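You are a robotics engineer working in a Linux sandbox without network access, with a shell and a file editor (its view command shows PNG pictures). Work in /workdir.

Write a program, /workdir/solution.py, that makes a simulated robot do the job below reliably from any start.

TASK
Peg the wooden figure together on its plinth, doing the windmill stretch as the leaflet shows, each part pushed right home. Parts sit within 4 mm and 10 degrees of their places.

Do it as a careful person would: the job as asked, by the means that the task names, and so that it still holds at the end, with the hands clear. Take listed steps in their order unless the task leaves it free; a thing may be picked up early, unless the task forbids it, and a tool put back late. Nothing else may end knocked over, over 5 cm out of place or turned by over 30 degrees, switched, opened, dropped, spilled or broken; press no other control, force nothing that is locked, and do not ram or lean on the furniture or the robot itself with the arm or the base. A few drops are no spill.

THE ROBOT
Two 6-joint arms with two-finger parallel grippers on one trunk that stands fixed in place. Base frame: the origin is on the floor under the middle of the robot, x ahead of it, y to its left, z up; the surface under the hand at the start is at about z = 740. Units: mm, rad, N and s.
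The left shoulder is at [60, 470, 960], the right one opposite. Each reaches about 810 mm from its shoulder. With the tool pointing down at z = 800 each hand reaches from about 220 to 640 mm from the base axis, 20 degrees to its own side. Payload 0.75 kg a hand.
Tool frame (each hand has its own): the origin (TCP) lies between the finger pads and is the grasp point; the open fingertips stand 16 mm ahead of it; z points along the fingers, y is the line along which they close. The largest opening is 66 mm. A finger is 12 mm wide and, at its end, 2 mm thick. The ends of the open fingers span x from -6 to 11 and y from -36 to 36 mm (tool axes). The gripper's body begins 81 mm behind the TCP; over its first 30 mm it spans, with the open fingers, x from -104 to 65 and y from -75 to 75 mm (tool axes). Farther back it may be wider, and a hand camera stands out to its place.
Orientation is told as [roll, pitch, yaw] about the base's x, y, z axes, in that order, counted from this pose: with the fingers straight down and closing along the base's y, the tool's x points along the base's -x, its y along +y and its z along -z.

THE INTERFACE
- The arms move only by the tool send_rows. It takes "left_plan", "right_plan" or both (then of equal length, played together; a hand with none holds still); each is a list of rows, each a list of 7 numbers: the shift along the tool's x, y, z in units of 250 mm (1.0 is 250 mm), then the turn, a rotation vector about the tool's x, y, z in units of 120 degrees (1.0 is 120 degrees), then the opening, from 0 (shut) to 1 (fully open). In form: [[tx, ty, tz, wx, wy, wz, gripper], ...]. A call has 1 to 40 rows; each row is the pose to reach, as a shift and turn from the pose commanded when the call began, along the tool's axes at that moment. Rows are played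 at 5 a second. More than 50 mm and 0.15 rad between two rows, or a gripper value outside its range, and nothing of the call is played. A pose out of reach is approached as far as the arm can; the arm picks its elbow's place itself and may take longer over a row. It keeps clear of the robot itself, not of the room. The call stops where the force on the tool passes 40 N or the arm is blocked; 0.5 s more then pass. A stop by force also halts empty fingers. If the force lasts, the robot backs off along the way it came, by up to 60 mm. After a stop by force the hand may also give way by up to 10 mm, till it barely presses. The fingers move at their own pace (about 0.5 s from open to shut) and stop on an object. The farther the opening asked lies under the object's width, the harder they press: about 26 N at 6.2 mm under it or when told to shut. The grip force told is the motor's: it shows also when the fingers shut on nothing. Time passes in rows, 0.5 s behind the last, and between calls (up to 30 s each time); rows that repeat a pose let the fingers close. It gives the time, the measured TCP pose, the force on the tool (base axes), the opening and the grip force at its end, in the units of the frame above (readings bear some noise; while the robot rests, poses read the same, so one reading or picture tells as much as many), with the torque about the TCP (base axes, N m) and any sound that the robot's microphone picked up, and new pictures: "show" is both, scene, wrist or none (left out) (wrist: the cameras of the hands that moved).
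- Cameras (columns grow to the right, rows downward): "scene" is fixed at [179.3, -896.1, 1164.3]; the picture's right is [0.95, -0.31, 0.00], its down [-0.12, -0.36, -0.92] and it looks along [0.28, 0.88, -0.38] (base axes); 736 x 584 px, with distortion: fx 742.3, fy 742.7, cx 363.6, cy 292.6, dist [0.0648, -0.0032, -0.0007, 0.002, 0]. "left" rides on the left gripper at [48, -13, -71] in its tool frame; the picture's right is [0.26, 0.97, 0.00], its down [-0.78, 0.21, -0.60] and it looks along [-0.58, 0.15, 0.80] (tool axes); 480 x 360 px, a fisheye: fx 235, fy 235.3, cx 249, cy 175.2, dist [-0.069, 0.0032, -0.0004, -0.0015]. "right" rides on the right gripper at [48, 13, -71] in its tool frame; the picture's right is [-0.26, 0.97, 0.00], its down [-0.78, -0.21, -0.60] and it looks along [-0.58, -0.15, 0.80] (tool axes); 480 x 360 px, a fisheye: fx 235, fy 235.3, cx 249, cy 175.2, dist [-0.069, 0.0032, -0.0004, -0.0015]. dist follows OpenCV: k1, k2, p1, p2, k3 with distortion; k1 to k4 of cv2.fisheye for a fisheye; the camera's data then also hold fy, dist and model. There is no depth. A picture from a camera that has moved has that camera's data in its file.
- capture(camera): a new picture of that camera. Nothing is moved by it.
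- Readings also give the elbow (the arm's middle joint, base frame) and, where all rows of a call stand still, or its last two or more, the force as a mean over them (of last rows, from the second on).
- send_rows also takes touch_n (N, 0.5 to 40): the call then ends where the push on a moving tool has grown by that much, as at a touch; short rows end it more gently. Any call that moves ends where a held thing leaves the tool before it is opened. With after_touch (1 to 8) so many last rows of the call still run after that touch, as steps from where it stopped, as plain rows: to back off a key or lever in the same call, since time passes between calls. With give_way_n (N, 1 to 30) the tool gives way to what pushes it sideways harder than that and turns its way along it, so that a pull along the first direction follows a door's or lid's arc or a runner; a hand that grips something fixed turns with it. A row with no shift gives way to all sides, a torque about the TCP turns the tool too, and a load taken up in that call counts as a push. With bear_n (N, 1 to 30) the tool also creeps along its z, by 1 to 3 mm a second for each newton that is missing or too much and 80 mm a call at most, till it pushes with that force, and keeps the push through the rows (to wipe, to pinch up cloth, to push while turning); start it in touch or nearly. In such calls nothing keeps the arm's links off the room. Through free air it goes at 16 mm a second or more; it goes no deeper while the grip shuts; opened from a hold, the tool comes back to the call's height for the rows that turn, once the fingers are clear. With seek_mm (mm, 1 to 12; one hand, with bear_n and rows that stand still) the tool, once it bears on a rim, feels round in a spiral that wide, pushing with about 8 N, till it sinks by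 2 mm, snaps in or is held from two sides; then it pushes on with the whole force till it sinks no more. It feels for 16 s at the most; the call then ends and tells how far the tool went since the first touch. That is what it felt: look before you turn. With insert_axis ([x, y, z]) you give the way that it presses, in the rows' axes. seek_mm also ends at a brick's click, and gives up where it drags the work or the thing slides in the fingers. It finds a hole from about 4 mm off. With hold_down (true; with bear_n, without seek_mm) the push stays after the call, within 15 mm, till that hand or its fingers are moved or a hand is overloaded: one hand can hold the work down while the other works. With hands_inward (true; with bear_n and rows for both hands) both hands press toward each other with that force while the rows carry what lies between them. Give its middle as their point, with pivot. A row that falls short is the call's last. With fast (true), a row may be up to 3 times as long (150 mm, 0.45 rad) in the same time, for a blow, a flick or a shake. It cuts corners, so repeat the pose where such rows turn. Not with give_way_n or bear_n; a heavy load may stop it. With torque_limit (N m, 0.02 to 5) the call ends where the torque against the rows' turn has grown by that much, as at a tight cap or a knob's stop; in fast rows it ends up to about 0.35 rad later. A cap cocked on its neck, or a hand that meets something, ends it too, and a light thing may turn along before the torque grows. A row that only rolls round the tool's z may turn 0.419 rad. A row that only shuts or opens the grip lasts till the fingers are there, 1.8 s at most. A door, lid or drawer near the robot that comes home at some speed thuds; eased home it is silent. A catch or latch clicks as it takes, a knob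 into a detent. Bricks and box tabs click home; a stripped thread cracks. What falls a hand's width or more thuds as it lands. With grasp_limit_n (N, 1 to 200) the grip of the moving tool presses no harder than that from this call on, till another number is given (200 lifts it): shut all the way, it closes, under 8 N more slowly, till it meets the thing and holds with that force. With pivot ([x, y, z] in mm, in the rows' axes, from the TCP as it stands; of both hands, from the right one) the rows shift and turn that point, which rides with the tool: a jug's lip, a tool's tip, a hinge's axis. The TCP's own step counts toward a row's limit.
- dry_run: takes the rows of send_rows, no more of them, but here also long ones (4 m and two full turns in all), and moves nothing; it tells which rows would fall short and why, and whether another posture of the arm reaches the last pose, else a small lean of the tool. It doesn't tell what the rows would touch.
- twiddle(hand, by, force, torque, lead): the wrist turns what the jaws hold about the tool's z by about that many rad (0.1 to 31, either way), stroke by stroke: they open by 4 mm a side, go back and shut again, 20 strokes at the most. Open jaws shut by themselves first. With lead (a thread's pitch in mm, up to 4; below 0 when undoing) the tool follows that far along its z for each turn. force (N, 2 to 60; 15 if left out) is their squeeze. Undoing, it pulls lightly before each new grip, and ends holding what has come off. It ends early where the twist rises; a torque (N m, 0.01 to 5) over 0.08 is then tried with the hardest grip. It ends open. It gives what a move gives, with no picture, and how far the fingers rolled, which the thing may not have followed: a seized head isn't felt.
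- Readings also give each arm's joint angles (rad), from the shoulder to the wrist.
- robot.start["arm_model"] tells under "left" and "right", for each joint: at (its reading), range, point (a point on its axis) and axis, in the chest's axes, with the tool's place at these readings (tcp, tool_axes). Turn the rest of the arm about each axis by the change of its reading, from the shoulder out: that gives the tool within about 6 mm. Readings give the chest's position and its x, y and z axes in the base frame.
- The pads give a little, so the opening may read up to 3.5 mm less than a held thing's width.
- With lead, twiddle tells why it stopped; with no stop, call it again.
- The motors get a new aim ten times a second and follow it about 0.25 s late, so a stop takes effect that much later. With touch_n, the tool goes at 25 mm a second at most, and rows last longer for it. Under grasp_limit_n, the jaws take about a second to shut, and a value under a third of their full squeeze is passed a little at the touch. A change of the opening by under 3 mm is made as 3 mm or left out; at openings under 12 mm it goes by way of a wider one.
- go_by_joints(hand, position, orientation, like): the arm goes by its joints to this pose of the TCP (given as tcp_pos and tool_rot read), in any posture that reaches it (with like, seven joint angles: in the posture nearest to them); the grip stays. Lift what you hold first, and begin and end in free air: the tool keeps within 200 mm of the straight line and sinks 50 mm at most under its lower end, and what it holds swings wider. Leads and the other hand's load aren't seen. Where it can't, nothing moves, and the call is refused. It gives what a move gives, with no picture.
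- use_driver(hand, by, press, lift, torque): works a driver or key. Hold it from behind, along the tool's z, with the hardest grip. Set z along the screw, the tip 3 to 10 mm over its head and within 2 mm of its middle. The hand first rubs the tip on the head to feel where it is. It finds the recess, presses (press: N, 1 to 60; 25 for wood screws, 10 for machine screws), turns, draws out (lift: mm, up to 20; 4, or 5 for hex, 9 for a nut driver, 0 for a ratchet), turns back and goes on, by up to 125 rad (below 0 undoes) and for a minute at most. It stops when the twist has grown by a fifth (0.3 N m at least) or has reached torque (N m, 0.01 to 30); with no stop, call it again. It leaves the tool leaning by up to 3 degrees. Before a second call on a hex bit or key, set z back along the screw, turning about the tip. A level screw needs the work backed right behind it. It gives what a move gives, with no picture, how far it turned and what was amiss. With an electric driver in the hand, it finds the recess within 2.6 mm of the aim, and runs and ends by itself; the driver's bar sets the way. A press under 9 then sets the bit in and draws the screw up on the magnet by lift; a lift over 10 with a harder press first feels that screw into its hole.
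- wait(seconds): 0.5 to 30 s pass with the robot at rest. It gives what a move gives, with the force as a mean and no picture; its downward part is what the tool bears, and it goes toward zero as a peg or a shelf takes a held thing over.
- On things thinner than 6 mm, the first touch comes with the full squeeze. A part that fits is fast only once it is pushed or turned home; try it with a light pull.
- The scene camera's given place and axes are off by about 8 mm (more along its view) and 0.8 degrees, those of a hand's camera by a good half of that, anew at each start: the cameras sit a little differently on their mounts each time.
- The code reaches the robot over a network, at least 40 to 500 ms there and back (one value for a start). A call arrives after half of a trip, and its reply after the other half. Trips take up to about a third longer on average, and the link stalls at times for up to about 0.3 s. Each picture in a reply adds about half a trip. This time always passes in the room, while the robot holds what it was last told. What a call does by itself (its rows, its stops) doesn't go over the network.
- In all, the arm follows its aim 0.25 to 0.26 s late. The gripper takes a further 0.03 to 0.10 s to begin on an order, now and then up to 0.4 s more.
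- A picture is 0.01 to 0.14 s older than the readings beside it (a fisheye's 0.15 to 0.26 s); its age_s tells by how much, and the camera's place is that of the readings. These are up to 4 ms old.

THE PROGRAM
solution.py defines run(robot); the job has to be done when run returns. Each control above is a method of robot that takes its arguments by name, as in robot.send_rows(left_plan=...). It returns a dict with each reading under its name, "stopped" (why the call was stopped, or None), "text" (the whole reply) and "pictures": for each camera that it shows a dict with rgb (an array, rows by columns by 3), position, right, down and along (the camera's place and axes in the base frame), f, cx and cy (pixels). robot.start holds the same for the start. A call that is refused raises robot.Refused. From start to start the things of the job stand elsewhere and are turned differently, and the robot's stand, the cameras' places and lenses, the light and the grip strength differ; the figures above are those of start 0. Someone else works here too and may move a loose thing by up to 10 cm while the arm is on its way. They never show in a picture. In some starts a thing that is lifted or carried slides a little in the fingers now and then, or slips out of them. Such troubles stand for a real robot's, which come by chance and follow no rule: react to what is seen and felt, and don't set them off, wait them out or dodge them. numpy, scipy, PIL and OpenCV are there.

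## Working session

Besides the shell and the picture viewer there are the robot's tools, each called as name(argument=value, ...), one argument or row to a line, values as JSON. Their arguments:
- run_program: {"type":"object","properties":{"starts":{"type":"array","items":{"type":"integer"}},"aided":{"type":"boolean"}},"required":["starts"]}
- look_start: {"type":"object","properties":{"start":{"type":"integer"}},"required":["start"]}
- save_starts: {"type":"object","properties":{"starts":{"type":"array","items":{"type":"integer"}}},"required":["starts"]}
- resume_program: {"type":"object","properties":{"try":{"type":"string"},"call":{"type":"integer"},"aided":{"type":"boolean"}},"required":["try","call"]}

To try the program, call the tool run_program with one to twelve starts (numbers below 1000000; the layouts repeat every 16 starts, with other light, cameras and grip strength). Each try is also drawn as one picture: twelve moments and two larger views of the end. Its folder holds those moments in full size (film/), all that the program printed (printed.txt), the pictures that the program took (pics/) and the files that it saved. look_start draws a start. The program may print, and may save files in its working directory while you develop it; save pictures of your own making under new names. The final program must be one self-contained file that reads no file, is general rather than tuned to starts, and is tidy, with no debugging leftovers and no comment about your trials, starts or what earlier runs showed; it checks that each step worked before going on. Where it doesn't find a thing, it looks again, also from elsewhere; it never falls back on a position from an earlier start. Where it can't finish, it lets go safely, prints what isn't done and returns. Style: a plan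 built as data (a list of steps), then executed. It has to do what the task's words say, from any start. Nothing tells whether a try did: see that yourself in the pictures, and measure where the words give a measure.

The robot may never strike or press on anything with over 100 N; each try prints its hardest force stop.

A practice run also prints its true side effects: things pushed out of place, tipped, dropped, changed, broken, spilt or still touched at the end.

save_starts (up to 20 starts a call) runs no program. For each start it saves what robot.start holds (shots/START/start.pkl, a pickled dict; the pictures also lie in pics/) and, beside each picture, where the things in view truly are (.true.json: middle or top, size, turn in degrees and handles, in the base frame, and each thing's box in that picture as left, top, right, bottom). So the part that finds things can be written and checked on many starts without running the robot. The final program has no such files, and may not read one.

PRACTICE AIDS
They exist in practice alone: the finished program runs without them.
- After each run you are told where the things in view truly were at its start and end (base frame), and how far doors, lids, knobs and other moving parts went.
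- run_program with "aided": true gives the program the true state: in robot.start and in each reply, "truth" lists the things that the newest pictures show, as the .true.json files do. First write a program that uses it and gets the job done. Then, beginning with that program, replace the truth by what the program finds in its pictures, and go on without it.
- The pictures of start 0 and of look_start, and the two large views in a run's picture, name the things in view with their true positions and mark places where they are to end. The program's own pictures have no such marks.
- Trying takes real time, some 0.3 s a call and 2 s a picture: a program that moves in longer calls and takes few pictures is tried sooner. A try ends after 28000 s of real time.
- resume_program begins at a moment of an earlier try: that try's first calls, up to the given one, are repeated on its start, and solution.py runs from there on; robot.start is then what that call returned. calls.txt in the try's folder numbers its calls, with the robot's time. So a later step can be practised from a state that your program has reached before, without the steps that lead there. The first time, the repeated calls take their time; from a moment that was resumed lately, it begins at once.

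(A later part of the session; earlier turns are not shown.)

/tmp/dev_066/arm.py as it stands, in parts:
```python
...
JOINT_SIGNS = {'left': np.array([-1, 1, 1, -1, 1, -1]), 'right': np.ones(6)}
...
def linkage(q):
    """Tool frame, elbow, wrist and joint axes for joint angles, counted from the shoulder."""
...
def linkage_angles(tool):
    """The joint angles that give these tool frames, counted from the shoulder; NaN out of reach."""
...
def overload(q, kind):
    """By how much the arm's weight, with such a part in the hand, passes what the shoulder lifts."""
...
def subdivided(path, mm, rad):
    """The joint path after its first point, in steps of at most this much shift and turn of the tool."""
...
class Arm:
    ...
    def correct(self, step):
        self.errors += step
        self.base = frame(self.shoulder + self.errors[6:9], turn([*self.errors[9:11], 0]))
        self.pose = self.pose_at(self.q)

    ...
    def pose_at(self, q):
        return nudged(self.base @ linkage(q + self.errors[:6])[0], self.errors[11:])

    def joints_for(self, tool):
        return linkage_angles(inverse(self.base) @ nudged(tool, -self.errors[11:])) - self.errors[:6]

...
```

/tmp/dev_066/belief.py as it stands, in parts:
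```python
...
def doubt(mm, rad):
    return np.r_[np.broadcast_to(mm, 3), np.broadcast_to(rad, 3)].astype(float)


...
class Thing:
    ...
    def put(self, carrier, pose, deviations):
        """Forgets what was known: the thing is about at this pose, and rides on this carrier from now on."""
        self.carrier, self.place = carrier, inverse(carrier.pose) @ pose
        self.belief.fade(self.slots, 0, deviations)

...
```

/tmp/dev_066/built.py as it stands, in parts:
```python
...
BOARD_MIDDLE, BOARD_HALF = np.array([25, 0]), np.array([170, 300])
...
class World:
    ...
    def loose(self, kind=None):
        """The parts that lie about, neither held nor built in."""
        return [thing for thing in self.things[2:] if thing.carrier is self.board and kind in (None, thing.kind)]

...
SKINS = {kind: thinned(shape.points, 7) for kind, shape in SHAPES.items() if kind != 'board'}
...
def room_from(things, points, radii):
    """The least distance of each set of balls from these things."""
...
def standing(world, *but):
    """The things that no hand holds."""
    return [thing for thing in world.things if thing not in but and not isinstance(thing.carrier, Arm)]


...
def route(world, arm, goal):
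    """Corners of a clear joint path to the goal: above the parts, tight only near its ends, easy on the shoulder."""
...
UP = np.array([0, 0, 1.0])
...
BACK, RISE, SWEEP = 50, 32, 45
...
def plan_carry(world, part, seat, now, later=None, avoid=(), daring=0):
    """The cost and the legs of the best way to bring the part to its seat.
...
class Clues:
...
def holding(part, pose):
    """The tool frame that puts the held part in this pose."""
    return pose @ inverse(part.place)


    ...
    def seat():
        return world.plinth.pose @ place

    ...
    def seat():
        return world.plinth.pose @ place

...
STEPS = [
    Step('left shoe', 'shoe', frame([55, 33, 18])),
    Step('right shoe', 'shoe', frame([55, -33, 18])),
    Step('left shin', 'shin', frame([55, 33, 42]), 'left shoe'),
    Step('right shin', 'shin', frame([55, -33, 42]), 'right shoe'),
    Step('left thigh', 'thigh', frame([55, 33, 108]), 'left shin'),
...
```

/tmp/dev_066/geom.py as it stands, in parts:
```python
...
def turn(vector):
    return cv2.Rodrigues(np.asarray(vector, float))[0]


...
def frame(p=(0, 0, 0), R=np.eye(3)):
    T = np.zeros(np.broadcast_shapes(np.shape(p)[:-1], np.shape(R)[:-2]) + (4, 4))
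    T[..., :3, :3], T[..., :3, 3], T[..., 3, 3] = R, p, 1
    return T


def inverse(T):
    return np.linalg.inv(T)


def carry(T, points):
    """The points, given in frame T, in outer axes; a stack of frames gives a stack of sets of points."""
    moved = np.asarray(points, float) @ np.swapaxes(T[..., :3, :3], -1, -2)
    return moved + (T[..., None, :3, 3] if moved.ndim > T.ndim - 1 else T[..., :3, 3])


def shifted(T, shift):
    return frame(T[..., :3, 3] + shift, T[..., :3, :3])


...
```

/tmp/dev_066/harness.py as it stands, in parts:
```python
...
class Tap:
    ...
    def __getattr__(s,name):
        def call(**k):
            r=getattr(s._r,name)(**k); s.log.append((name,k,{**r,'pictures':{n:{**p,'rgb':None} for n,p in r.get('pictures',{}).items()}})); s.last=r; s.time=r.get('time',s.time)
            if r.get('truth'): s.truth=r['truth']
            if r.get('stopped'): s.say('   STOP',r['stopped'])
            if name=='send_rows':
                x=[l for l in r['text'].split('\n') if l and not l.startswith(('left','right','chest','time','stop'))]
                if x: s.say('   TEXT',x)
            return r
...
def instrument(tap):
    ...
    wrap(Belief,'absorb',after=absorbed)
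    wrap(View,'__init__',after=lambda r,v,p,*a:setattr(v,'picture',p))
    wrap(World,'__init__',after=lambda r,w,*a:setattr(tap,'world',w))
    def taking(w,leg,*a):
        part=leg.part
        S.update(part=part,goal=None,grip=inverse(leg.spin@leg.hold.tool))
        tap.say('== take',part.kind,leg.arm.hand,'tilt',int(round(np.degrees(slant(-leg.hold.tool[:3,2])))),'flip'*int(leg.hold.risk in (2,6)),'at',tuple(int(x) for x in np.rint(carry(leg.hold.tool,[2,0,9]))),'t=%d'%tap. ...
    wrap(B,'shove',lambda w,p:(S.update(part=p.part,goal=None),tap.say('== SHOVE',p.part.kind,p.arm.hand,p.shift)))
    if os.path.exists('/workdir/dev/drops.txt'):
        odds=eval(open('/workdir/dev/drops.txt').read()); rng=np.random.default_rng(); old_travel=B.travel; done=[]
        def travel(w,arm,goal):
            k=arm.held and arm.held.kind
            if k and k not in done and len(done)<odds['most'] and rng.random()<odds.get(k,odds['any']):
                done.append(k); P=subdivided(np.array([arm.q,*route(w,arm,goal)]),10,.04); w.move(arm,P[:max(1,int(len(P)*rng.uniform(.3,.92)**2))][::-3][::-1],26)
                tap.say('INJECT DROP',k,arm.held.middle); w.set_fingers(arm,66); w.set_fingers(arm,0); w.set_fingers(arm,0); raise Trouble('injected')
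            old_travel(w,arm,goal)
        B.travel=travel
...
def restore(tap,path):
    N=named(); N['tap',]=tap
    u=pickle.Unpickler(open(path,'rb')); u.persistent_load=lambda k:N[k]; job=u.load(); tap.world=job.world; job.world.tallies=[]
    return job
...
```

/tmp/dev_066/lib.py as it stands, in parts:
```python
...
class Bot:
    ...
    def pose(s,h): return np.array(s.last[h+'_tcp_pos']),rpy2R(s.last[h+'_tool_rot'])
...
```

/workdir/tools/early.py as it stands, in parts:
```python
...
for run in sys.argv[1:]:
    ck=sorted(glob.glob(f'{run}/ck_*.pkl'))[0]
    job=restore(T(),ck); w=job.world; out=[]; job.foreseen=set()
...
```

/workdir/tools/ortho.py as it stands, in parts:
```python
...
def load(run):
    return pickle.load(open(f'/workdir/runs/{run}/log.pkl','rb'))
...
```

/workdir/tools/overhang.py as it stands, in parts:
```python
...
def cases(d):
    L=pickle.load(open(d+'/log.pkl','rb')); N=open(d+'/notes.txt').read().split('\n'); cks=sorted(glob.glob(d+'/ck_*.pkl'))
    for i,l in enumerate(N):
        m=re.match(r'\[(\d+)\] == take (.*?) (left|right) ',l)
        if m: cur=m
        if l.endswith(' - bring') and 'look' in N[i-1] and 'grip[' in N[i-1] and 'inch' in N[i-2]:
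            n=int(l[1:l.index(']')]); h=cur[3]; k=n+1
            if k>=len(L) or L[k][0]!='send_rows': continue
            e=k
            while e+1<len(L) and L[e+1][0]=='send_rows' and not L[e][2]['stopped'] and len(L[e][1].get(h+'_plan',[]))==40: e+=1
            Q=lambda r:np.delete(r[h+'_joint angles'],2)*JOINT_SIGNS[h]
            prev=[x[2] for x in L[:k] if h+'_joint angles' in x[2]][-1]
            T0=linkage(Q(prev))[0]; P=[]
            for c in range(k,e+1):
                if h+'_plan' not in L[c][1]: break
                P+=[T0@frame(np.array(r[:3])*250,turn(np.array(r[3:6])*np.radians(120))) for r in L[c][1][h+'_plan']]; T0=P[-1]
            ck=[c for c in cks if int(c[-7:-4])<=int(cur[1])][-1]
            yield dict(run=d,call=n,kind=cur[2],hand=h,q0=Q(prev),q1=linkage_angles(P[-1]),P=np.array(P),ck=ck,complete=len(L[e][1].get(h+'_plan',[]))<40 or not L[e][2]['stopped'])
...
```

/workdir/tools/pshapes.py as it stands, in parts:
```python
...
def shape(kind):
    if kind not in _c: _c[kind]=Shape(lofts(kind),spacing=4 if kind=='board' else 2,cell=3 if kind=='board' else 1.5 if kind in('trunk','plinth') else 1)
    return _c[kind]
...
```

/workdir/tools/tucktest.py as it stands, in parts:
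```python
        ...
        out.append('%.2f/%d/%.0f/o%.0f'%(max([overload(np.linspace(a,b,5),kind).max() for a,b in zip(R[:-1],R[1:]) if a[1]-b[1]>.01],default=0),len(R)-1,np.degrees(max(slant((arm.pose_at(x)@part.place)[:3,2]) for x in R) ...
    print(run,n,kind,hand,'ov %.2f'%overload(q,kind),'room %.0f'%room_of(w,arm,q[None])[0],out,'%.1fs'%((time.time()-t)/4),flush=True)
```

View /workdir/runs/066_start249/film.png

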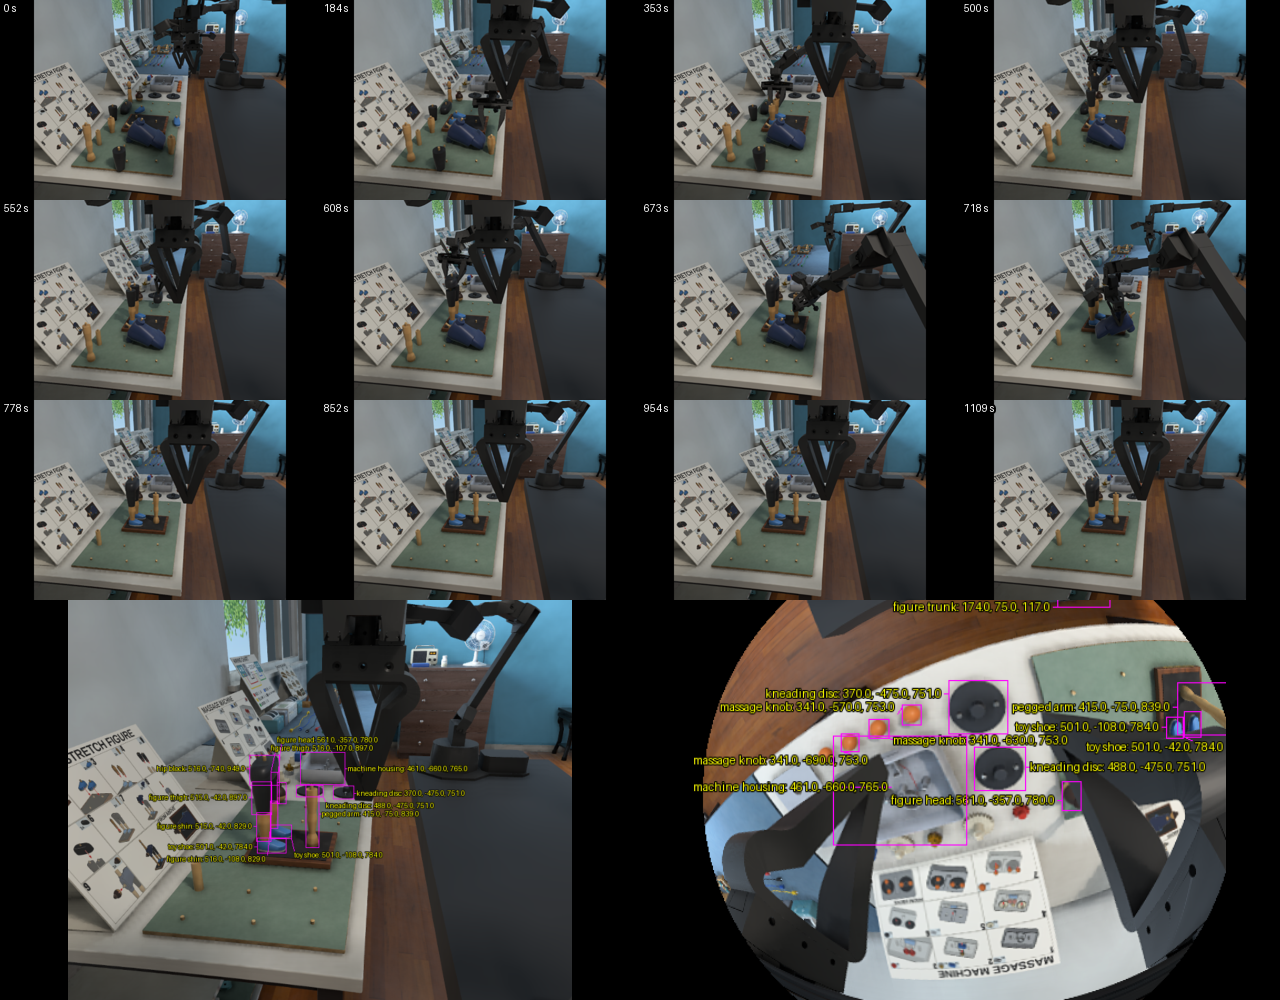

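```bash
cd /workdir && awk '$2>705 && $2<800' runs/066_start249/calls.txt | awk '{printf "%s %s %s | ",$1,$2,substr($4,1,4)}'; echo; cat tools/mont.py | head -20; ls runs/066_start249/pics | grep png | awk -F_ '$1>=485 && $1<=560' | tr '\n' ' '
```

```text
507 714.0 send | 508 717.4 send | 509 717.4 capt | 510 717.6 capt | 511 719.7 send | 512 719.8 capt | 513 719.9 capt | 514 721.6 send | 515 721.7 capt | 516 721.9 capt | 517 723.6 send | 518 724.8 send | 519 726.2 send | 520 727.6 send | 521 728.5 send | 522 730.3 send | 523 732.3 send | 524 734.7 send | 525 738.5 send | 526 738.5 capt | 527 738.8 capt | 528 744.6 send | 529 750.6 send | 530 750.7 capt | 531 752.1 send | 532 752.2 capt | 533 754.3 send | 534 754.4 capt | 535 756.0 send | 536 756.0 capt | 537 757.4 send | 538 758.3 send | 539 758.4 capt | 540 759.9 send | 541 761.2 send | 542 762.8 send | 543 766.2 send | 544 766.2 capt | 545 769.8 send | 546 770.8 send | 547 771.9 send | 548 777.7 send | 549 777.8 capt | 550 781.5 send | 551 781.6 capt | 552 787.0 send | 553 787.1 capt | 554 792.6 send | 555 792.7 capt | 
import sys,glob
from PIL import Image, ImageDraw
def mont(files,out,cols=3,scale=1.0,rot=False):
    ims=[Image.open(f).convert('RGB') for f in files]
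    if rot: ims=[i.rotate(180) for i in ims]
    w=int(max(i.width for i in ims)*scale);h=int(max(i.height for i in ims)*scale)
    rows=(len(ims)+cols-1)//cols
    M=Image.new('RGB',(w*cols,h*rows))
    for k,(i,f) in enumerate(zip(ims,files)):
        j=i.resize((int(i.width*scale),int(i.height*scale)),Image.LANCZOS)
        ImageDraw.Draw(j).text((3,3),f.split('/')[-1],fill=(255,255,0))
        M.paste(j,((k%cols)*w,(k//cols)*h))
    M.save(out)
if __name__=='__main__':
    out,cols,scale,rot=sys.argv[1:5]
    mont(sys.argv[5:],out,int(cols),float(scale),rot=='1')
486_left.png 488_left.png 490_left.png 493_left.png 498_left.png 501_left.png 502_scene.png 504_left.png 505_scene.png 508_left.png 509_scene.png 515_left.png 516_scene.png 519_left.png 520_scene.png 521_scene.png 524_left.png 526_left.png 528_left.png 530_left.png 533_left.png 538_left.png 542_left.png 543_scene.png 545_left.png 546_scene.png 548_left.png 549_scene.png 559_left.png 560_scene.png 
```

```bash
cd /workdir/runs/066_start249/pics && ls | grep png | awk -F_ '$1>=559 && $1<=610' | tr '\n' ' '; python3 /workdir/tools/mont.py /tmp/m.png 4 0.55 0 $(ls | grep png | awk -F_ '$1>=545 && $1<=590' | head -16)
```

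```text
559_left.png 560_scene.png 563_right.png 565_right.png 567_right.png 569_right.png 572_right.png 577_right.png 583_scene.png 585_right.png 587_right.png 589_scene.png 591_right.png 593_right.png 596_left.png 599_right.png 601_right.png 604_left.png 608_right.png 
```

View /tmp/m.png

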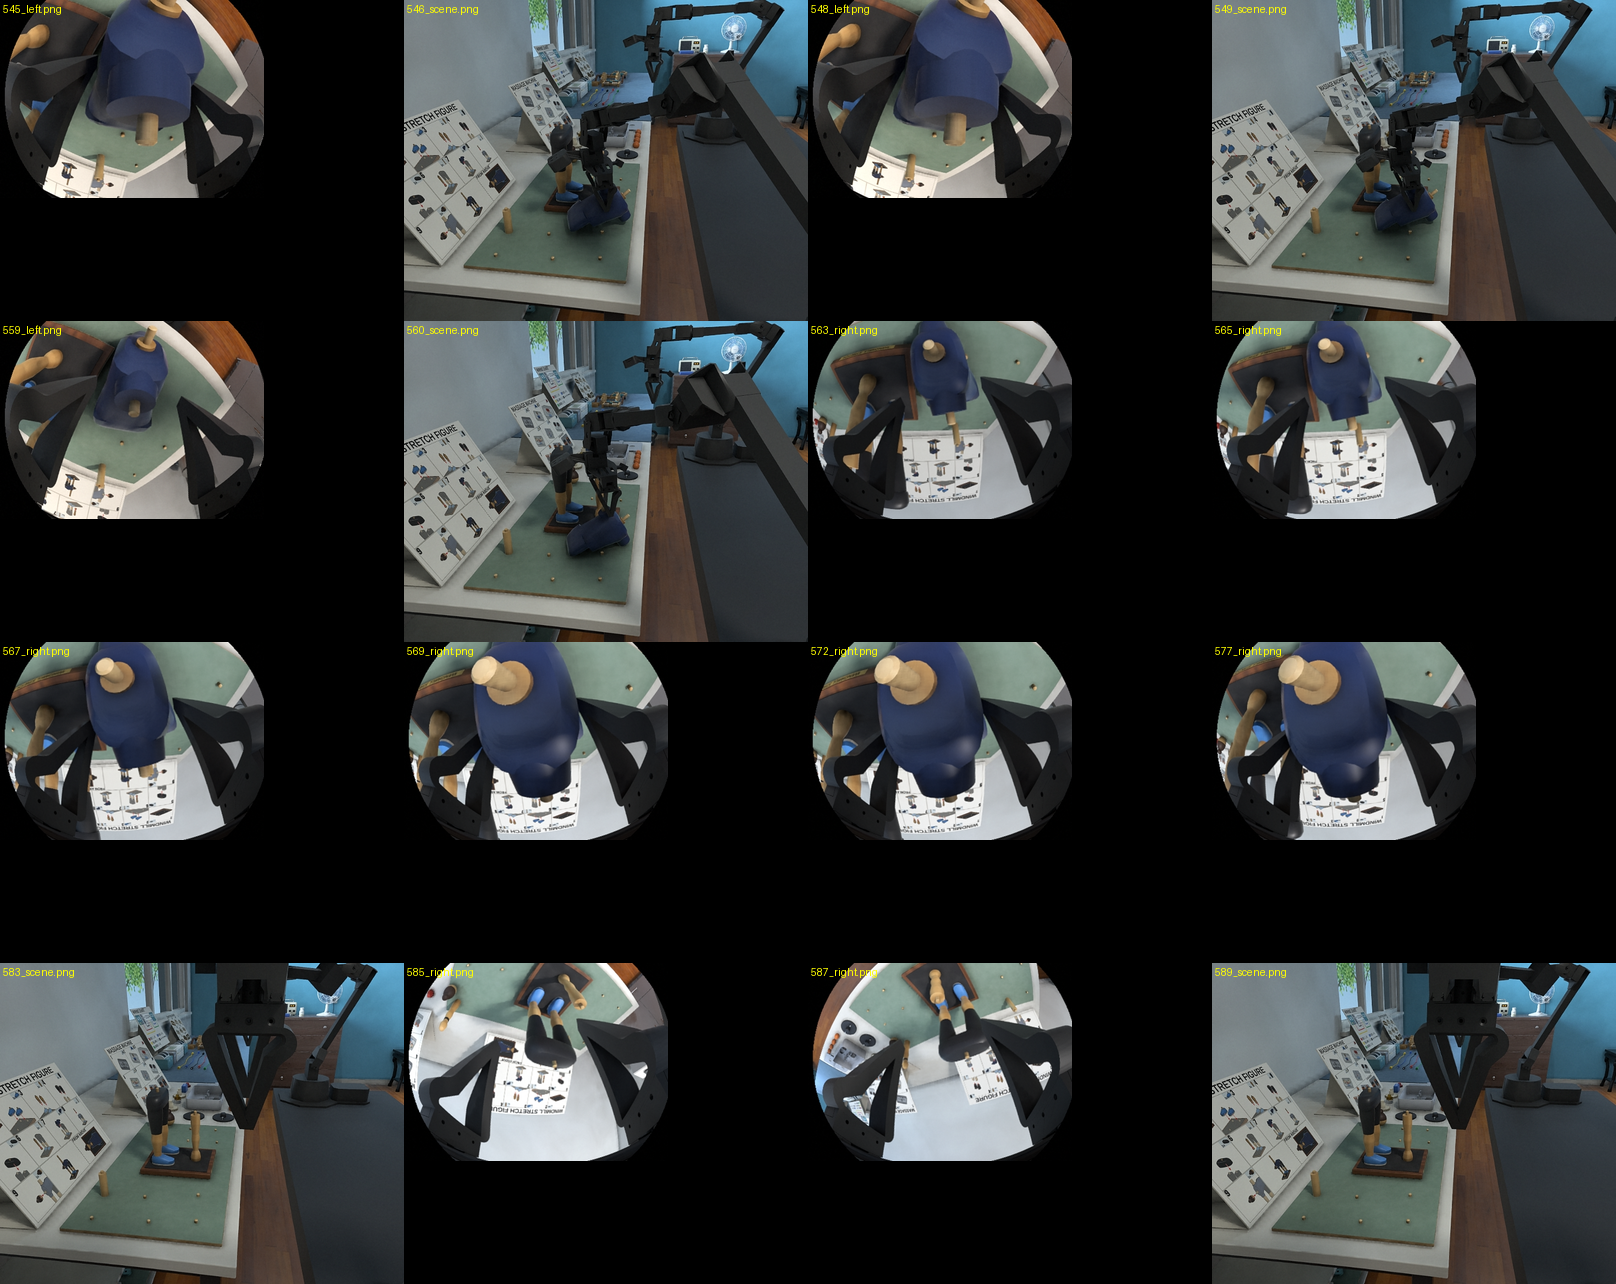

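```bash
cd /workdir && cat > solution.py <<'E'
def run(robot):
    s = robot.start
    print({k: s[k] for k in s if k.startswith('right_')})
E
python3 - <<'E'
import json
for n in ('572','577'):
    d=json.load(open(f'/workdir/runs/066_start249/pics/{n}_right.json')); print(n,{k:d[k] for k in ('position','along')})
E
```

```text
572 {'position': [312.7, 26.8, 850.1], 'along': [0.8693, 0.1846, -0.4586]}
577 {'position': [313.7, 33.3, 885.8], 'along': [0.8677, 0.1431, -0.476]}
```

resume_program(
  try="066_start249",
  call=540,
)

```text
start 249: the program ran to its end; ended at 760 s after 0 calls; force stops 0; side effects: fig trunk is still touched; picture: runs/067_start249/film.png
truly, at the start (base frame, mm): toy shoe middle [323.0, -106.0, 766.0], turned -172.0 degrees; toy shoe middle [523.0, -206.0, 766.0], turned 146.0 degrees; figure shin middle [329.0, 115.0, 787.0], turned -3.0 degrees; figure shin middle [594.0, 5.0, 787.0], turned -5.0 degrees; figure thigh middle [486.0, 217.0, 789.0], turned 13.0 degrees; figure thigh middle [627.0, -105.0, 789.0], turned 55.0 degrees; hip block middle [600.0, -220.0, 771.0], turned -90.0 degrees; pegged arm middle [600.0, 190.0, 821.0], turned -90.0 degrees; figure trunk middle [438.0, 69.0, 789.0], turned 86.0 degrees; wristband arm middle [610.0, -330.0, 813.0], turned -90.0 degrees; figure head middle [561.0, -357.0, 780.0], turned 86.0 degrees; weighted plinth middle [460.0, -75.0, 763.0], turned -90.0 degrees; figure kit board middle [485.0, -75.0, 778.0], turned -90.0 degrees; kneading disc middle [370.0, -475.0, 751.0], turned -90.0 degrees
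truly, at the end (base frame, mm): toy shoe middle [501.0, -42.0, 784.0], turned -90.0 degrees; toy shoe middle [501.0, -108.0, 784.0], turned -90.0 degrees; figure shin middle [515.0, -42.0, 829.0], turned -83.0 degrees; figure shin middle [516.0, -108.0, 829.0], turned -104.0 degrees; figure thigh middle [515.0, -42.0, 897.0], turned -59.0 degrees; figure thigh middle [516.0, -107.0, 897.0], turned 50.0 degrees; hip block middle [516.0, -74.0, 949.0], turned 90.0 degrees; pegged arm middle [415.0, -75.0, 839.0], turned -47.0 degrees; figure trunk middle [395.0, 44.0, 792.0], turned -70.0 degrees; wristband arm middle [610.0, -330.0, 813.0], turned -90.0 degrees; figure head middle [561.0, -357.0, 780.0], turned 86.0 degrees; weighted plinth middle [460.0, -75.0, 763.0], turned -90.0 degrees; figure kit board middle [485.0, -75.0, 778.0], turned -90.0 degrees; figure leaflet middle [805.0, 21.0, 873.0], turned -88.0 degrees
{'right_tcp_pos': [386.6, 40.7, 811.8], 'right_tool_rot': [-0.084, -0.442, 0.448], 'right_wrist_force': [-1.6, -5.0, -3.2], 'right_torque': [0.03, -0.02, 0.07], 'right_gripper_width': 64.6, 'right_grip_force': 32.7, 'right_joint angles': [1.11, 0.876, 0.0, 1.086, -0.424, 0.92, 0.895], 'right_elbow': [179.2, -229.0, 1106.0]}
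```

```bash
cd /workdir && cp old/final_066.py solution.py
```

```text
(no output)
```

```bash
cd /workdir && grep -n -E "== |LEG|TAKE|leg " runs/063_start217/notes.txt | tail -12 | cut -c1-200; ls runs/063_start217 | grep ck_ | tr '\n' ' '; ls -d runs/0[56]*_start* | awk -F_start '{ if ($2%16==9) print }' | tr '\n' ' '
```

```text
386:[471] == take shin right tilt 45  at (3, 0, 43) t=766 -> seat
422:[517] == take thigh left tilt 45  at (3, 0, 45) t=833 -> seat
453:[557] == take thigh right tilt 45  at (3, 0, 45) t=896 -> seat
491:[604] == take hip block right tilt 10  at (1, 0, 45) t=958 -> [ 435.1 -292.3  749.7]
519:[639] == take hip block right tilt 40  at (0, 3, 16) t=1006 -> seat
552:[681] == take pegged arm left tilt 45  at (3, 0, 63) t=1067 -> seat
584:[721] == take trunk left tilt 25  at (26, 0, 66) t=1126 -> [336.4  26.3 757. ]
609:[754] == take trunk right tilt 55  at (24, 0, 62) t=1189 -> seat
648:[789] == take trunk right tilt 45 flip at (22, 0, 61) t=1270 -> seat
690:[844] == take trunk right tilt 25 flip at (23, 0, 64) t=1383 -> seat
729:[889] == take wristband arm right tilt 45  at (3, 0, 59) t=1451 -> seat
762:[931] == take head right tilt 30  at (2, 0, 23) t=1514 -> seat
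ck_019.pkl ck_043.pkl ck_131.pkl ck_171.pkl ck_205.pkl ck_256.pkl ck_313.pkl ck_344.pkl ck_384.pkl ck_429.pkl ck_470.pkl ck_516.pkl ck_556.pkl ck_603.pkl ck_638.pkl ck_680.pkl ck_720.pkl ck_753.pkl ck_775.pkl ck_843.pkl ck_888.pkl ck_930.pkl ck_995.pkl runs/053_start2041 runs/056_start201 runs/063_start217 runs/065_start233 runs/066_start249 runs/067_start249 
```

```bash
cd /workdir && sed -n 609,648p runs/063_start217/notes.txt | cut -c1-200 | grep -v "inch" | head -30; python3 tools/build.py; cat > tools/relay.py <<'E'
"""relay.py: for logged moments at which the trunk is next, the planned legs and the exposure of the last carry."""
import sys,time,glob,os,re; sys.path[:0]=[os.environ.get('DEV','/workdir/dev')]
from harness import *
np.set_printoptions(precision=2,suppress=True,linewidth=170)
class T: pass
def first_trunk_cks():
    for d in sorted(glob.glob('/workdir/runs/06[34]_start*')+glob.glob('/workdir/runs/053_start*')):
        m=[l for l in open(d+'/notes.txt') if '== take pegged arm' in l and '-> seat' in l]
        if not m: continue
        n=int(re.match(r'\[(\d+)\]',m[-1]).group(1))
        cks=[c for c in sorted(glob.glob(d+'/ck_*.pkl')) if int(c[-7:-4])>n]
        if cks: yield cks[0]
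def exposure(w,a,path):
    Q=subdivided(np.array([a.q,*path]),8,0.03); P=a.pose_at(Q)@a.held.place
    m=carry(inverse(w.board.pose),carry(P,a.held.shape.centre)); d=np.abs(m[:,:2]-BOARD_MIDDLE)-BOARD_HALF
    edge=-np.maximum(d[:,0]*(m[:,0]<0)-300*(m[:,0]>=0),d[:,1]-15)
    return (1/(1+np.exp(np.clip((edge-25)/(12+0.1*m[:,2]),-30,30)))).sum(),edge.min(),len(Q),m
if __name__=='__main__':
  k=int(sys.argv[1]); tot=[]
  for ck in list(first_trunk_cks())[k::2]:
    job=restore(T(),ck); w=job.world
    if not w.loose('trunk'): continue
    part=w.loose('trunk')[0]; seat=job.seat(STEPS[8])
    for a in w.arms.values(): a.q=a.parked; a.correct(0)
    cost,legs=plan_carry(w,part,seat,standing(w,part)); out=[]
    for leg in legs:
        a=leg.arm; tool=part.pose@leg.spin@leg.hold.tool
        a.q=a.joints_for(tool); a.correct(0); part.put(a,part.pose,doubt(1,.01)); a.held=part; a.opening=64.7
        a.q=a.joints_for(shifted(tool,RISE*UP)); a.correct(0); ov=overload(a.q,'trunk')
        at=carry(inverse(w.board.pose),part.middle)[:2].round()
        try: e=exposure(w,a,route(w,a,a.joints_for(holding(part,shifted(leg.rest,(RISE+6)*UP)))))
        except Trouble: e=(99,0,0,None)
        out.append('%s from %s ov %.1f loss %.0f edge %.0f len %d'%(a.hand[0],at,ov,*e[:3])); tot.append(e[0])
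        a.held=None; part.put(w.board,leg.rest,doubt(1,.01)); a.q=a.parked; a.correct(0)
    print(ck.split('/')[-2],int(ck.split('start')[1].split('/')[0])%16,w.board.pose[:2,3].round(),'cost %.1f'%cost,' | '.join(out),flush=True)
  print('total',sum(tot))
E
export OMP_NUM_THREADS=1; (python3 tools/relay.py 0 > /tmp/r0.txt & python3 tools/relay.py 1 > /tmp/r1.txt; wait); cat /tmp/r0.txt /tmp/r1.txt | sort -k2,2n
```

```text
[754] == take trunk right tilt 55  at (24, 0, 62) t=1189 -> seat
[757]    look 160/187 trunk mid[395.9  47.2 789.7] tilt29.4 true [396  44 789] yaw20 tilt29 foot696 
[759]    look 150/174 trunk mid[395.9  47.2 789.6] tilt29.5 true [396  44 789] yaw20 tilt29 foot696 
[761]    look 128/161 trunk mid[395.8  47.1 789.6] tilt29.5 true [396  44 789] yaw20 tilt29 foot696 
[763]    look 94/132 trunk mid[395.9  47.1 789.5] tilt29.6 true [396  44 789] yaw20 tilt29 foot696 
[766]    look 95/132 trunk mid[395.9  47.5 789.5] grip[ 1.1  0.1 -0.2  0.5  0.1  0.4] true [396  45 789] yaw20 tilt29 foot696 
[766]    holds 64.9 grip [22.8, 22.1]
[771]    look 94/128 trunk mid[396.2  48.2 819.5] grip[ 1.1  0.4  0.3  0.4 -0.3  0.4] true [396  46 819] yaw19 tilt31 foot724 
[771]  - bring
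[772]    STOP stopped in row 15 (right hand): the held thing left the tool; the commanded pose is now the measured one
[772] TROUBLE the right arm stopped: stopped in row 15 (right hand): the held thing left the tool; the commanded pose is now the measured one
[776]    look    BAD shoe:4/53 trunk:0/103
[776] INSPECT
[778]    look    BAD trunk:3/129
[780]    look    BAD trunk:7/128
[782]    look    BAD shoe:4/57 shoe:6/42 trunk:5/111
[782]    REFIT 0.23
[782]    REFIT 0.34
[782]    REFIT 0.76
[782]    REFIT 0.57
[782]    REFIT 0.67
[782]    REFIT 0.79
[782]    REFIT 0.30
[782]    REFIT 0.78
[782]    REFIT 0.08
[782]    judge trunk None
[782]    find trunk 0.61 3 views [443.7  33.2 808.1] tilt 146 true [440  26 799] yaw31 tilt37 foot701
[782]    find trunk 0.58 3 views [436.7  29.9 808.7] tilt 150 true [440  26 799] yaw31 tilt37 foot701
[784]    look    
[784]    find trunk 0.67 4 views [434.7  27.3 807.3] tilt 159 true [440  26 799] yaw31 tilt37 foot701
2621 lines
053_start1056 0 [ 414. -122.] cost 16.0 l from [ 89. 176.] ov 0.0 loss 1 edge 80 len 53 | r from [-65. 120.] ov 0.0 loss 5 edge 75 len 51
053_start1073 1 [ 513. -121.] cost 43.3 l from [ 90. 175.] ov 0.8 loss 1 edge 80 len 53 | r from [-65. 120.] ov 0.2 loss 4 edge 82 len 71
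053_start2017 1 [ 511. -121.] cost 43.6 l from [ 90. 175.] ov 0.8 loss 1 edge 80 len 51 | r from [-65. 120.] ov 0.2 loss 3 edge 81 len 48
063_start1073 1 [ 513. -121.] cost 43.4 l from [ 89. 175.] ov 0.8 loss 1 edge 80 len 95 | r from [-65. 120.] ov 0.2 loss 7 edge 58 len 70
064_start2002 2 [ 415. -176.] cost 10.4 r from [ 89. 175.] ov 0.4 loss 1 edge 133 len 68
064_start210 2 [ 417. -179.] cost 10.6 r from [ 89. 175.] ov 0.4 loss 2 edge 138 len 75
053_start163 3 [ 506. -127.] cost 43.8 l from [ 89. 175.] ov 0.8 loss 6 edge 59 len 76 | r from [-65. 120.] ov 0.4 loss 5 edge 75 len 74
053_start2019 3 [ 506. -124.] cost 44.5 l from [ 89. 175.] ov 0.8 loss 7 edge 60 len 118 | r from [-65. 120.] ov 0.3 loss 6 edge 62 len 72
064_start211 3 [ 508. -122.] cost 43.7 l from [ 89. 175.] ov 0.8 loss 5 edge 80 len 129 | r from [-65. 120.] ov 0.4 loss 6 edge 67 len 84
063_start36 4 [ 458. -121.] cost 20.4 l from [ 89. 176.] ov 0.1 loss 1 edge 80 len 52 | r from [-65. 120.] ov 0.0 loss 2 edge 83 len 41
064_start36 4 [ 458. -121.] cost 20.5 l from [ 89. 176.] ov 0.1 loss 1 edge 80 len 58 | r from [-65. 120.] ov 0.0 loss 2 edge 83 len 39
063_start213 5 [454.  32.] cost 2.5 l from [ 89. 175.] ov 0.0 loss 2 edge 111 len 55
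064_start214 6 [510. -70.] cost 35.4 l from [ 89. 175.] ov 0.2 loss 0 edge 80 len 28 | r from [-65. 120.] ov 0.8 loss 7 edge 82 len 120
053_start2024 8 [ 466. -174.] cost 24.3 r from [ 89. 175.] ov 1.1 loss 4 edge 101 len 122
064_start216 8 [ 466. -172.] cost 24.3 r from [ 89. 175.] ov 1.1 loss 2 edge 139 len 111
053_start2041 9 [460. -77.] cost 20.9 l from [-23. 145.] ov 0.0 loss 11 edge 80 len 144 | r from [-65. 120.] ov 0.2 loss 8 edge 59 len 104
063_start217 9 [460. -72.] cost 20.7 l from [-23. 145.] ov 0.0 loss 11 edge 80 len 148 | r from [-65. 120.] ov 0.2 loss 3 edge 80 len 48
064_start219 11 [ 412. -177.] cost 11.1 r from [ 89. 175.] ov 0.4 loss 3 edge 98 len 77
053_start1068 12 [458. -71.] cost 21.9 l from [ 27. 143.] ov 0.1 loss 6 edge 80 len 129 | r from [-65. 120.] ov 0.2 loss 5 edge 49 len 56
053_start2028 12 [456. -69.] cost 21.9 l from [ 28. 142.] ov 0.1 loss 10 edge 74 len 148 | r from [-65. 120.] ov 0.2 loss 3 edge 80 len 58
063_start220 12 [457. -73.] cost 21.9 l from [ 27. 143.] ov 0.2 loss 7 edge 80 len 146 | r from [-65. 120.] ov 0.2 loss 3 edge 80 len 59
064_start2077 13 [ 411. -178.] cost 10.0 r from [ 89. 175.] ov 0.4 loss 1 edge 139 len 61
064_start221 13 [ 411. -179.] cost 10.3 r from [ 89. 175.] ov 0.4 loss 3 edge 99 len 63
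063_start222 14 [ 412. -128.] cost 19.9 l from [ 28. 158.] ov 0.2 loss 8 edge 89 len 164 | r from [-25. 160.] ov 0.0 loss 3 edge 106 len 53
063_start223 15 [ 458. -128.] cost 20.6 l from [ 89. 176.] ov 0.0 loss 1 edge 100 len 59 | r from [-45. 120.] ov 0.0 loss 4 edge 94 len 58
063_start63 15 [ 455. -126.] cost 19.7 l from [ 89. 176.] ov 0.1 loss 0 edge 80 len 33 | r from [-65. 180.] ov 0.0 loss 6 edge 82 len 61
064_start223 15 [ 458. -127.] cost 20.3 l from [ 89. 175.] ov 0.0 loss 3 edge 60 len 69 | r from [-85. 200.] ov 0.1 loss 4 edge 61 len 56
total 81.10120485439296
total 104.55498489933773
```

```bash
cd /workdir && for r in 053 056 063 064; do python3 tools/trunks.py $r 2>&1 | cut -c1-190 | grep -i -E "left the|STOP|drop|slip" | head -8; done; cat > /tmp/t1.py <<'E'
import sys; sys.path[:0]=['/workdir/dev']
from harness import *
np.set_printoptions(precision=2,suppress=True,linewidth=190)
class T: pass
L=pickle.load(open('/workdir/runs/063_start217/log.pkl','rb'))
job=restore(T(),'/workdir/runs/063_start217/ck_753.pkl'); w=job.world; a=w.arms['right']; part=w.loose('trunk')[0]
def q_of(r): return np.delete(r['right_joint angles'],2)*JOINT_SIGNS['right']
a.q=q_of(L[765][2]); a.correct(0); a.opening=64.9; part.put(a,part.pose,doubt(1,.01)); a.held=part
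for i in range(765,774):
    if L[i][0]=='send_rows': r=L[i][2]; print(i,q_of(r),r['right_tcp_pos'],r['right_wrist_force'],r['right_gripper_width'],r['right_grip_force'],r['stopped'],r['text'][-200:].replace('\n',' ') if i==772 else '')
q0=q_of(L[770][2]); T0=linkage(q0)[0]
for k,row in enumerate(L[772][1]['right_plan']):
    Tk=T0@frame(np.array(row[:3])*250,turn(np.array(row[3:6])*np.radians(120))); q=linkage_angles(Tk)
    P=a.pose_at(q)@part.place
    print(k+1,q,carry(inverse(w.board.pose),carry(P,part.shape.centre)).round(),'up',P[:3,2],'low %.0f'%(carry(P,SKINS['trunk'])[:,2].min()-749),'room %.0f'%room_from(standing(w),carry(P,SKINS['trunk']),0),'ov %.1f'%overload(q,'trunk'))
    if k>22: break
E
python3 /tmp/t1.py
```

```text
3_start2017 427 l 55 [383 F33 op 65.0 66.1 66.1 swing [4] [] calls 12 [' the left arm stopped: stopped in row 8 ']
54_start181 547 l 25 seat F32 op 65.0 66.0 66.0 swing [-1] [] calls 16 [' the left arm stopped: stopped in row 5 ']
54_start181 574 l 50 any F32 op 7.3 7.3 7.3 swing [-31] [-32, -19, -19, -21] calls 31 [' the left arm stopped: stopped in row 5 ']
54_start190 416 l 15 [354 F33 op 64.9 24.0 66.0 swing [0] [] calls 13 [' the left arm stopped: stopped in row 5 ']
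56_start223 627 r 55 seat F22 op 64.8 23.9 65.7 swing [0] [] calls 19 [' the right arm stopped: stopped in row 6']
56_start223 658 l 50 any F22 op 7.4 23.9 23.9 swing [0] [] calls 10 [' the left arm stopped: stopped in row 27']
56_start223 715 r 55 seat F22 op 64.8 23.9 65.7 swing [0] [] calls 19 [' the right arm stopped: stopped in row 7']
56_start223 746 l 140 any F22 op 63.8 63.8 29.4 swing [-2] [-2, -2, -3, -3] calls 43 [' the left arm stopped: stopped in row 3 ']
56_start223 627 r 55 seat F22 op 64.8 23.9 65.7 swing [0] [] calls 19 [' the right arm stopped: stopped in row 6']
56_start223 658 l 50 any F22 op 7.4 23.9 23.9 swing [0] [] calls 10 [' the left arm stopped: stopped in row 27']
56_start223 715 r 55 seat F22 op 64.8 23.9 65.7 swing [0] [] calls 19 [' the right arm stopped: stopped in row 7']
56_start223 746 l 140 any F22 op 63.8 63.8 29.4 swing [-2] [-2, -2, -3, -3] calls 43 [' the left arm stopped: stopped in row 3 ']
56_start223 809 l 55 [341 F22 op 64.8 65.9 65.9 swing [0] [] calls 12 [' the left arm stopped: stopped in row 30']
56_start223 882 l 45 [330 F22 op 64.4 65.9 65.9 swing [1] [] calls 12 [' the left arm stopped: stopped in row 22']
56_start223 998 l 130 any F22 op 63.1 30.8 29.1 swing [-20] [-20, -20, -21, -21] calls 190 [' the left arm stopped: stopped in row 8 ']
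61_start223 627 l 45 any F22 op 64.8 64.8 64.6 swing [] [0] calls 31 [' the left arm stopped: stopped in row 8 ']
63_start217 754 r 55 seat F23 op 64.9 66.0 66.0 swing [0] [] calls 23 [' the right arm stopped: stopped in row 1']
63_start217 789 r 45 seat F22 op 64.9 64.9 64.1 swing [0] [-7, -8, -8, -8] calls 26 [' the right arm stopped: stopped in row 5']
64_start223 502 l 55 [341 F22 op 65.0 65.7 65.7 swing [0] [] calls 12 [' the left arm stopped: stopped in row 5 ']
64_start223 525 l 50 any F22 op 7.4 23.9 23.9 swing [-27] [] calls 14 [' the left arm stopped: stopped in row 33']
64_start223 502 l 55 [341 F22 op 65.0 65.7 65.7 swing [0] [] calls 12 [' the left arm stopped: stopped in row 5 ']
64_start223 525 l 50 any F22 op 7.4 23.9 23.9 swing [-27] [] calls 14 [' the left arm stopped: stopped in row 33']
765 [ 1.11  0.87  1.11 -0.43  0.88  0.9 ] [385.5, 40.9, 806.1] [-3.9, -5.5, 1.9] 64.9 22.1 None 
767 [ 1.11  0.87  1.11 -0.42  0.89  0.9 ] [385.1, 39.6, 806.3] [-1.8, -2.6, -3.3] 64.9 21.7 None 
768 [ 1.11  0.87  1.08 -0.42  0.93  0.9 ] [385.2, 41.9, 813.5] [-1.6, -4.9, -2.7] 64.9 21.8 None 
769 [ 1.11  0.87  1.06 -0.41  0.95  0.88] [385.6, 42.8, 819.7] [-2.3, -5.7, -4.1] 64.9 21.6 None 
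770 [ 1.11  0.87  0.99 -0.4   1.05  0.85] [386.1, 42.4, 836.6] [-1.5, -4.9, -3.5] 64.9 22.2 None 
772 [ 1.25  0.55  1.26 -1.03  1.04  0.75] [382.7, 31.1, 1004.5] [-0.3, -2.0, -1.0] 0.0 17.3 stopped in row 15 (right hand): the held thing left the tool; the commanded pose is now the measured one st position: [-0.1, 0.0, 960.1] chest axes: [[1.0, 0.0, 0.0], [0.0, 1.0, 0.0], [0.0, 0.0, 1.0]] stopped in row 15 (right hand): the held thing left the tool; the commanded pose is now the measured one
773 [ 1.25  0.55  1.26 -1.04  1.04  0.75] [383.0, 31.1, 1004.9] [-0.4, 0.5, 0.4] 0.0 16.8 None 
1 [ 1.12  0.87  1.01 -0.46  1.06  0.82] [-61. 113.  70.] up [0.42 0.28 0.86] low 28 room 21 ov 0.4
2 [ 1.13  0.87  1.01 -0.53  1.07  0.8 ] [-56. 110.  74.] up [0.36 0.35 0.87] low 34 room 20 ov 0.4
3 [ 1.14  0.87  1.01 -0.59  1.09  0.77] [-52. 107.  79.] up [0.3  0.41 0.86] low 39 room 22 ov 0.4
4 [ 1.15  0.87  1.02 -0.65  1.1   0.74] [-47. 105.  84.] up [0.24 0.46 0.85] low 43 room 25 ov 0.4
5 [ 1.15  0.87  1.02 -0.65  1.1   0.74] [-47. 105.  84.] up [0.24 0.46 0.85] low 43 room 25 ov 0.4
6 [ 1.17  0.87  1.04 -0.67  1.19  0.77] [-58.  84.  78.] up [0.26 0.52 0.81] low 36 room 23 ov 0.2
7 [ 1.19  0.87  1.07 -0.7   1.28  0.8 ] [-69.  63.  75.] up [0.28 0.58 0.76] low 29 room 19 ov 0.0
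8 [ 1.19  0.87  1.07 -0.7   1.28  0.8 ] [-69.  63.  75.] up [0.28 0.58 0.76] low 29 room 19 ov 0.0
9 [ 1.2   0.81  1.1  -0.75  1.24  0.79] [-63.  74. 109.] up [0.2  0.56 0.8 ] low 68 room 27 ov 0.0
10 [ 1.21  0.76  1.13 -0.8   1.2   0.78] [-60.  81. 133.] up [0.13 0.55 0.82] low 90 room 27 ov 0.0
11 [ 1.22  0.71  1.16 -0.85  1.16  0.77] [-58.  88. 159.] up [0.05 0.54 0.84] low 113 room 27 ov 0.0
12 [ 1.23  0.66  1.19 -0.9   1.13  0.77] [-57.  94. 184.] up [-0.02  0.52  0.85] low 136 room 27 ov 0.0
13 [ 1.24  0.61  1.22 -0.95  1.09  0.76] [-57. 100. 210.] up [-0.09  0.5   0.86] low 159 room 27 ov 0.0
14 [ 1.24  0.56  1.25 -1.    1.05  0.75] [-59. 105. 235.] up [-0.17  0.48  0.86] low 182 room 27 ov 0.0
15 [ 1.25  0.51  1.28 -1.06  1.02  0.74] [-61. 109. 261.] up [-0.24  0.45  0.86] low 206 room 27 ov 0.0
16 [ 1.26  0.46  1.31 -1.11  0.98  0.74] [-65. 112. 286.] up [-0.31  0.43  0.85] low 229 room 27 ov 0.0
17 [ 1.26  0.46  1.31 -1.11  0.98  0.74] [-65. 112. 286.] up [-0.31  0.43  0.85] low 229 room 27 ov 0.0
18 [ 1.24  0.45  1.34 -1.1   0.99  0.84] [-55.  96. 282.] up [-0.25  0.39  0.89] low 223 room 27 ov 0.0
19 [ 1.22  0.44  1.37 -1.09  0.99  0.93] [-46.  82. 278.] up [-0.19  0.34  0.92] low 218 room 27 ov 0.0
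20 [ 1.19  0.42  1.4  -1.09  0.99  1.03] [-38.  68. 274.] up [-0.15  0.29  0.94] low 213 room 27 ov 0.0
21 [ 1.17  0.41  1.42 -1.08  0.99  1.12] [-31.  54. 270.] up [-0.11  0.24  0.96] low 209 room 27 ov 0.0
22 [ 1.15  0.4   1.45 -1.07  0.99  1.22] [-24.  40. 266.] up [-0.07  0.18  0.98] low 205 room 27 ov 0.0
23 [ 1.13  0.38  1.48 -1.07  1.    1.31] [-18.  25. 262.] up [-0.04  0.12  0.99] low 202 room 27 ov 0.0
24 [ 1.1   0.37  1.5  -1.06  1.    1.41] [-12.  10. 258.] up [-0.02  0.06  1.  ] low 199 room 27 ov 0.0
```

```bash
cd /workdir && cmp solution.py old/final_066.py
```

```text
(no output)
```

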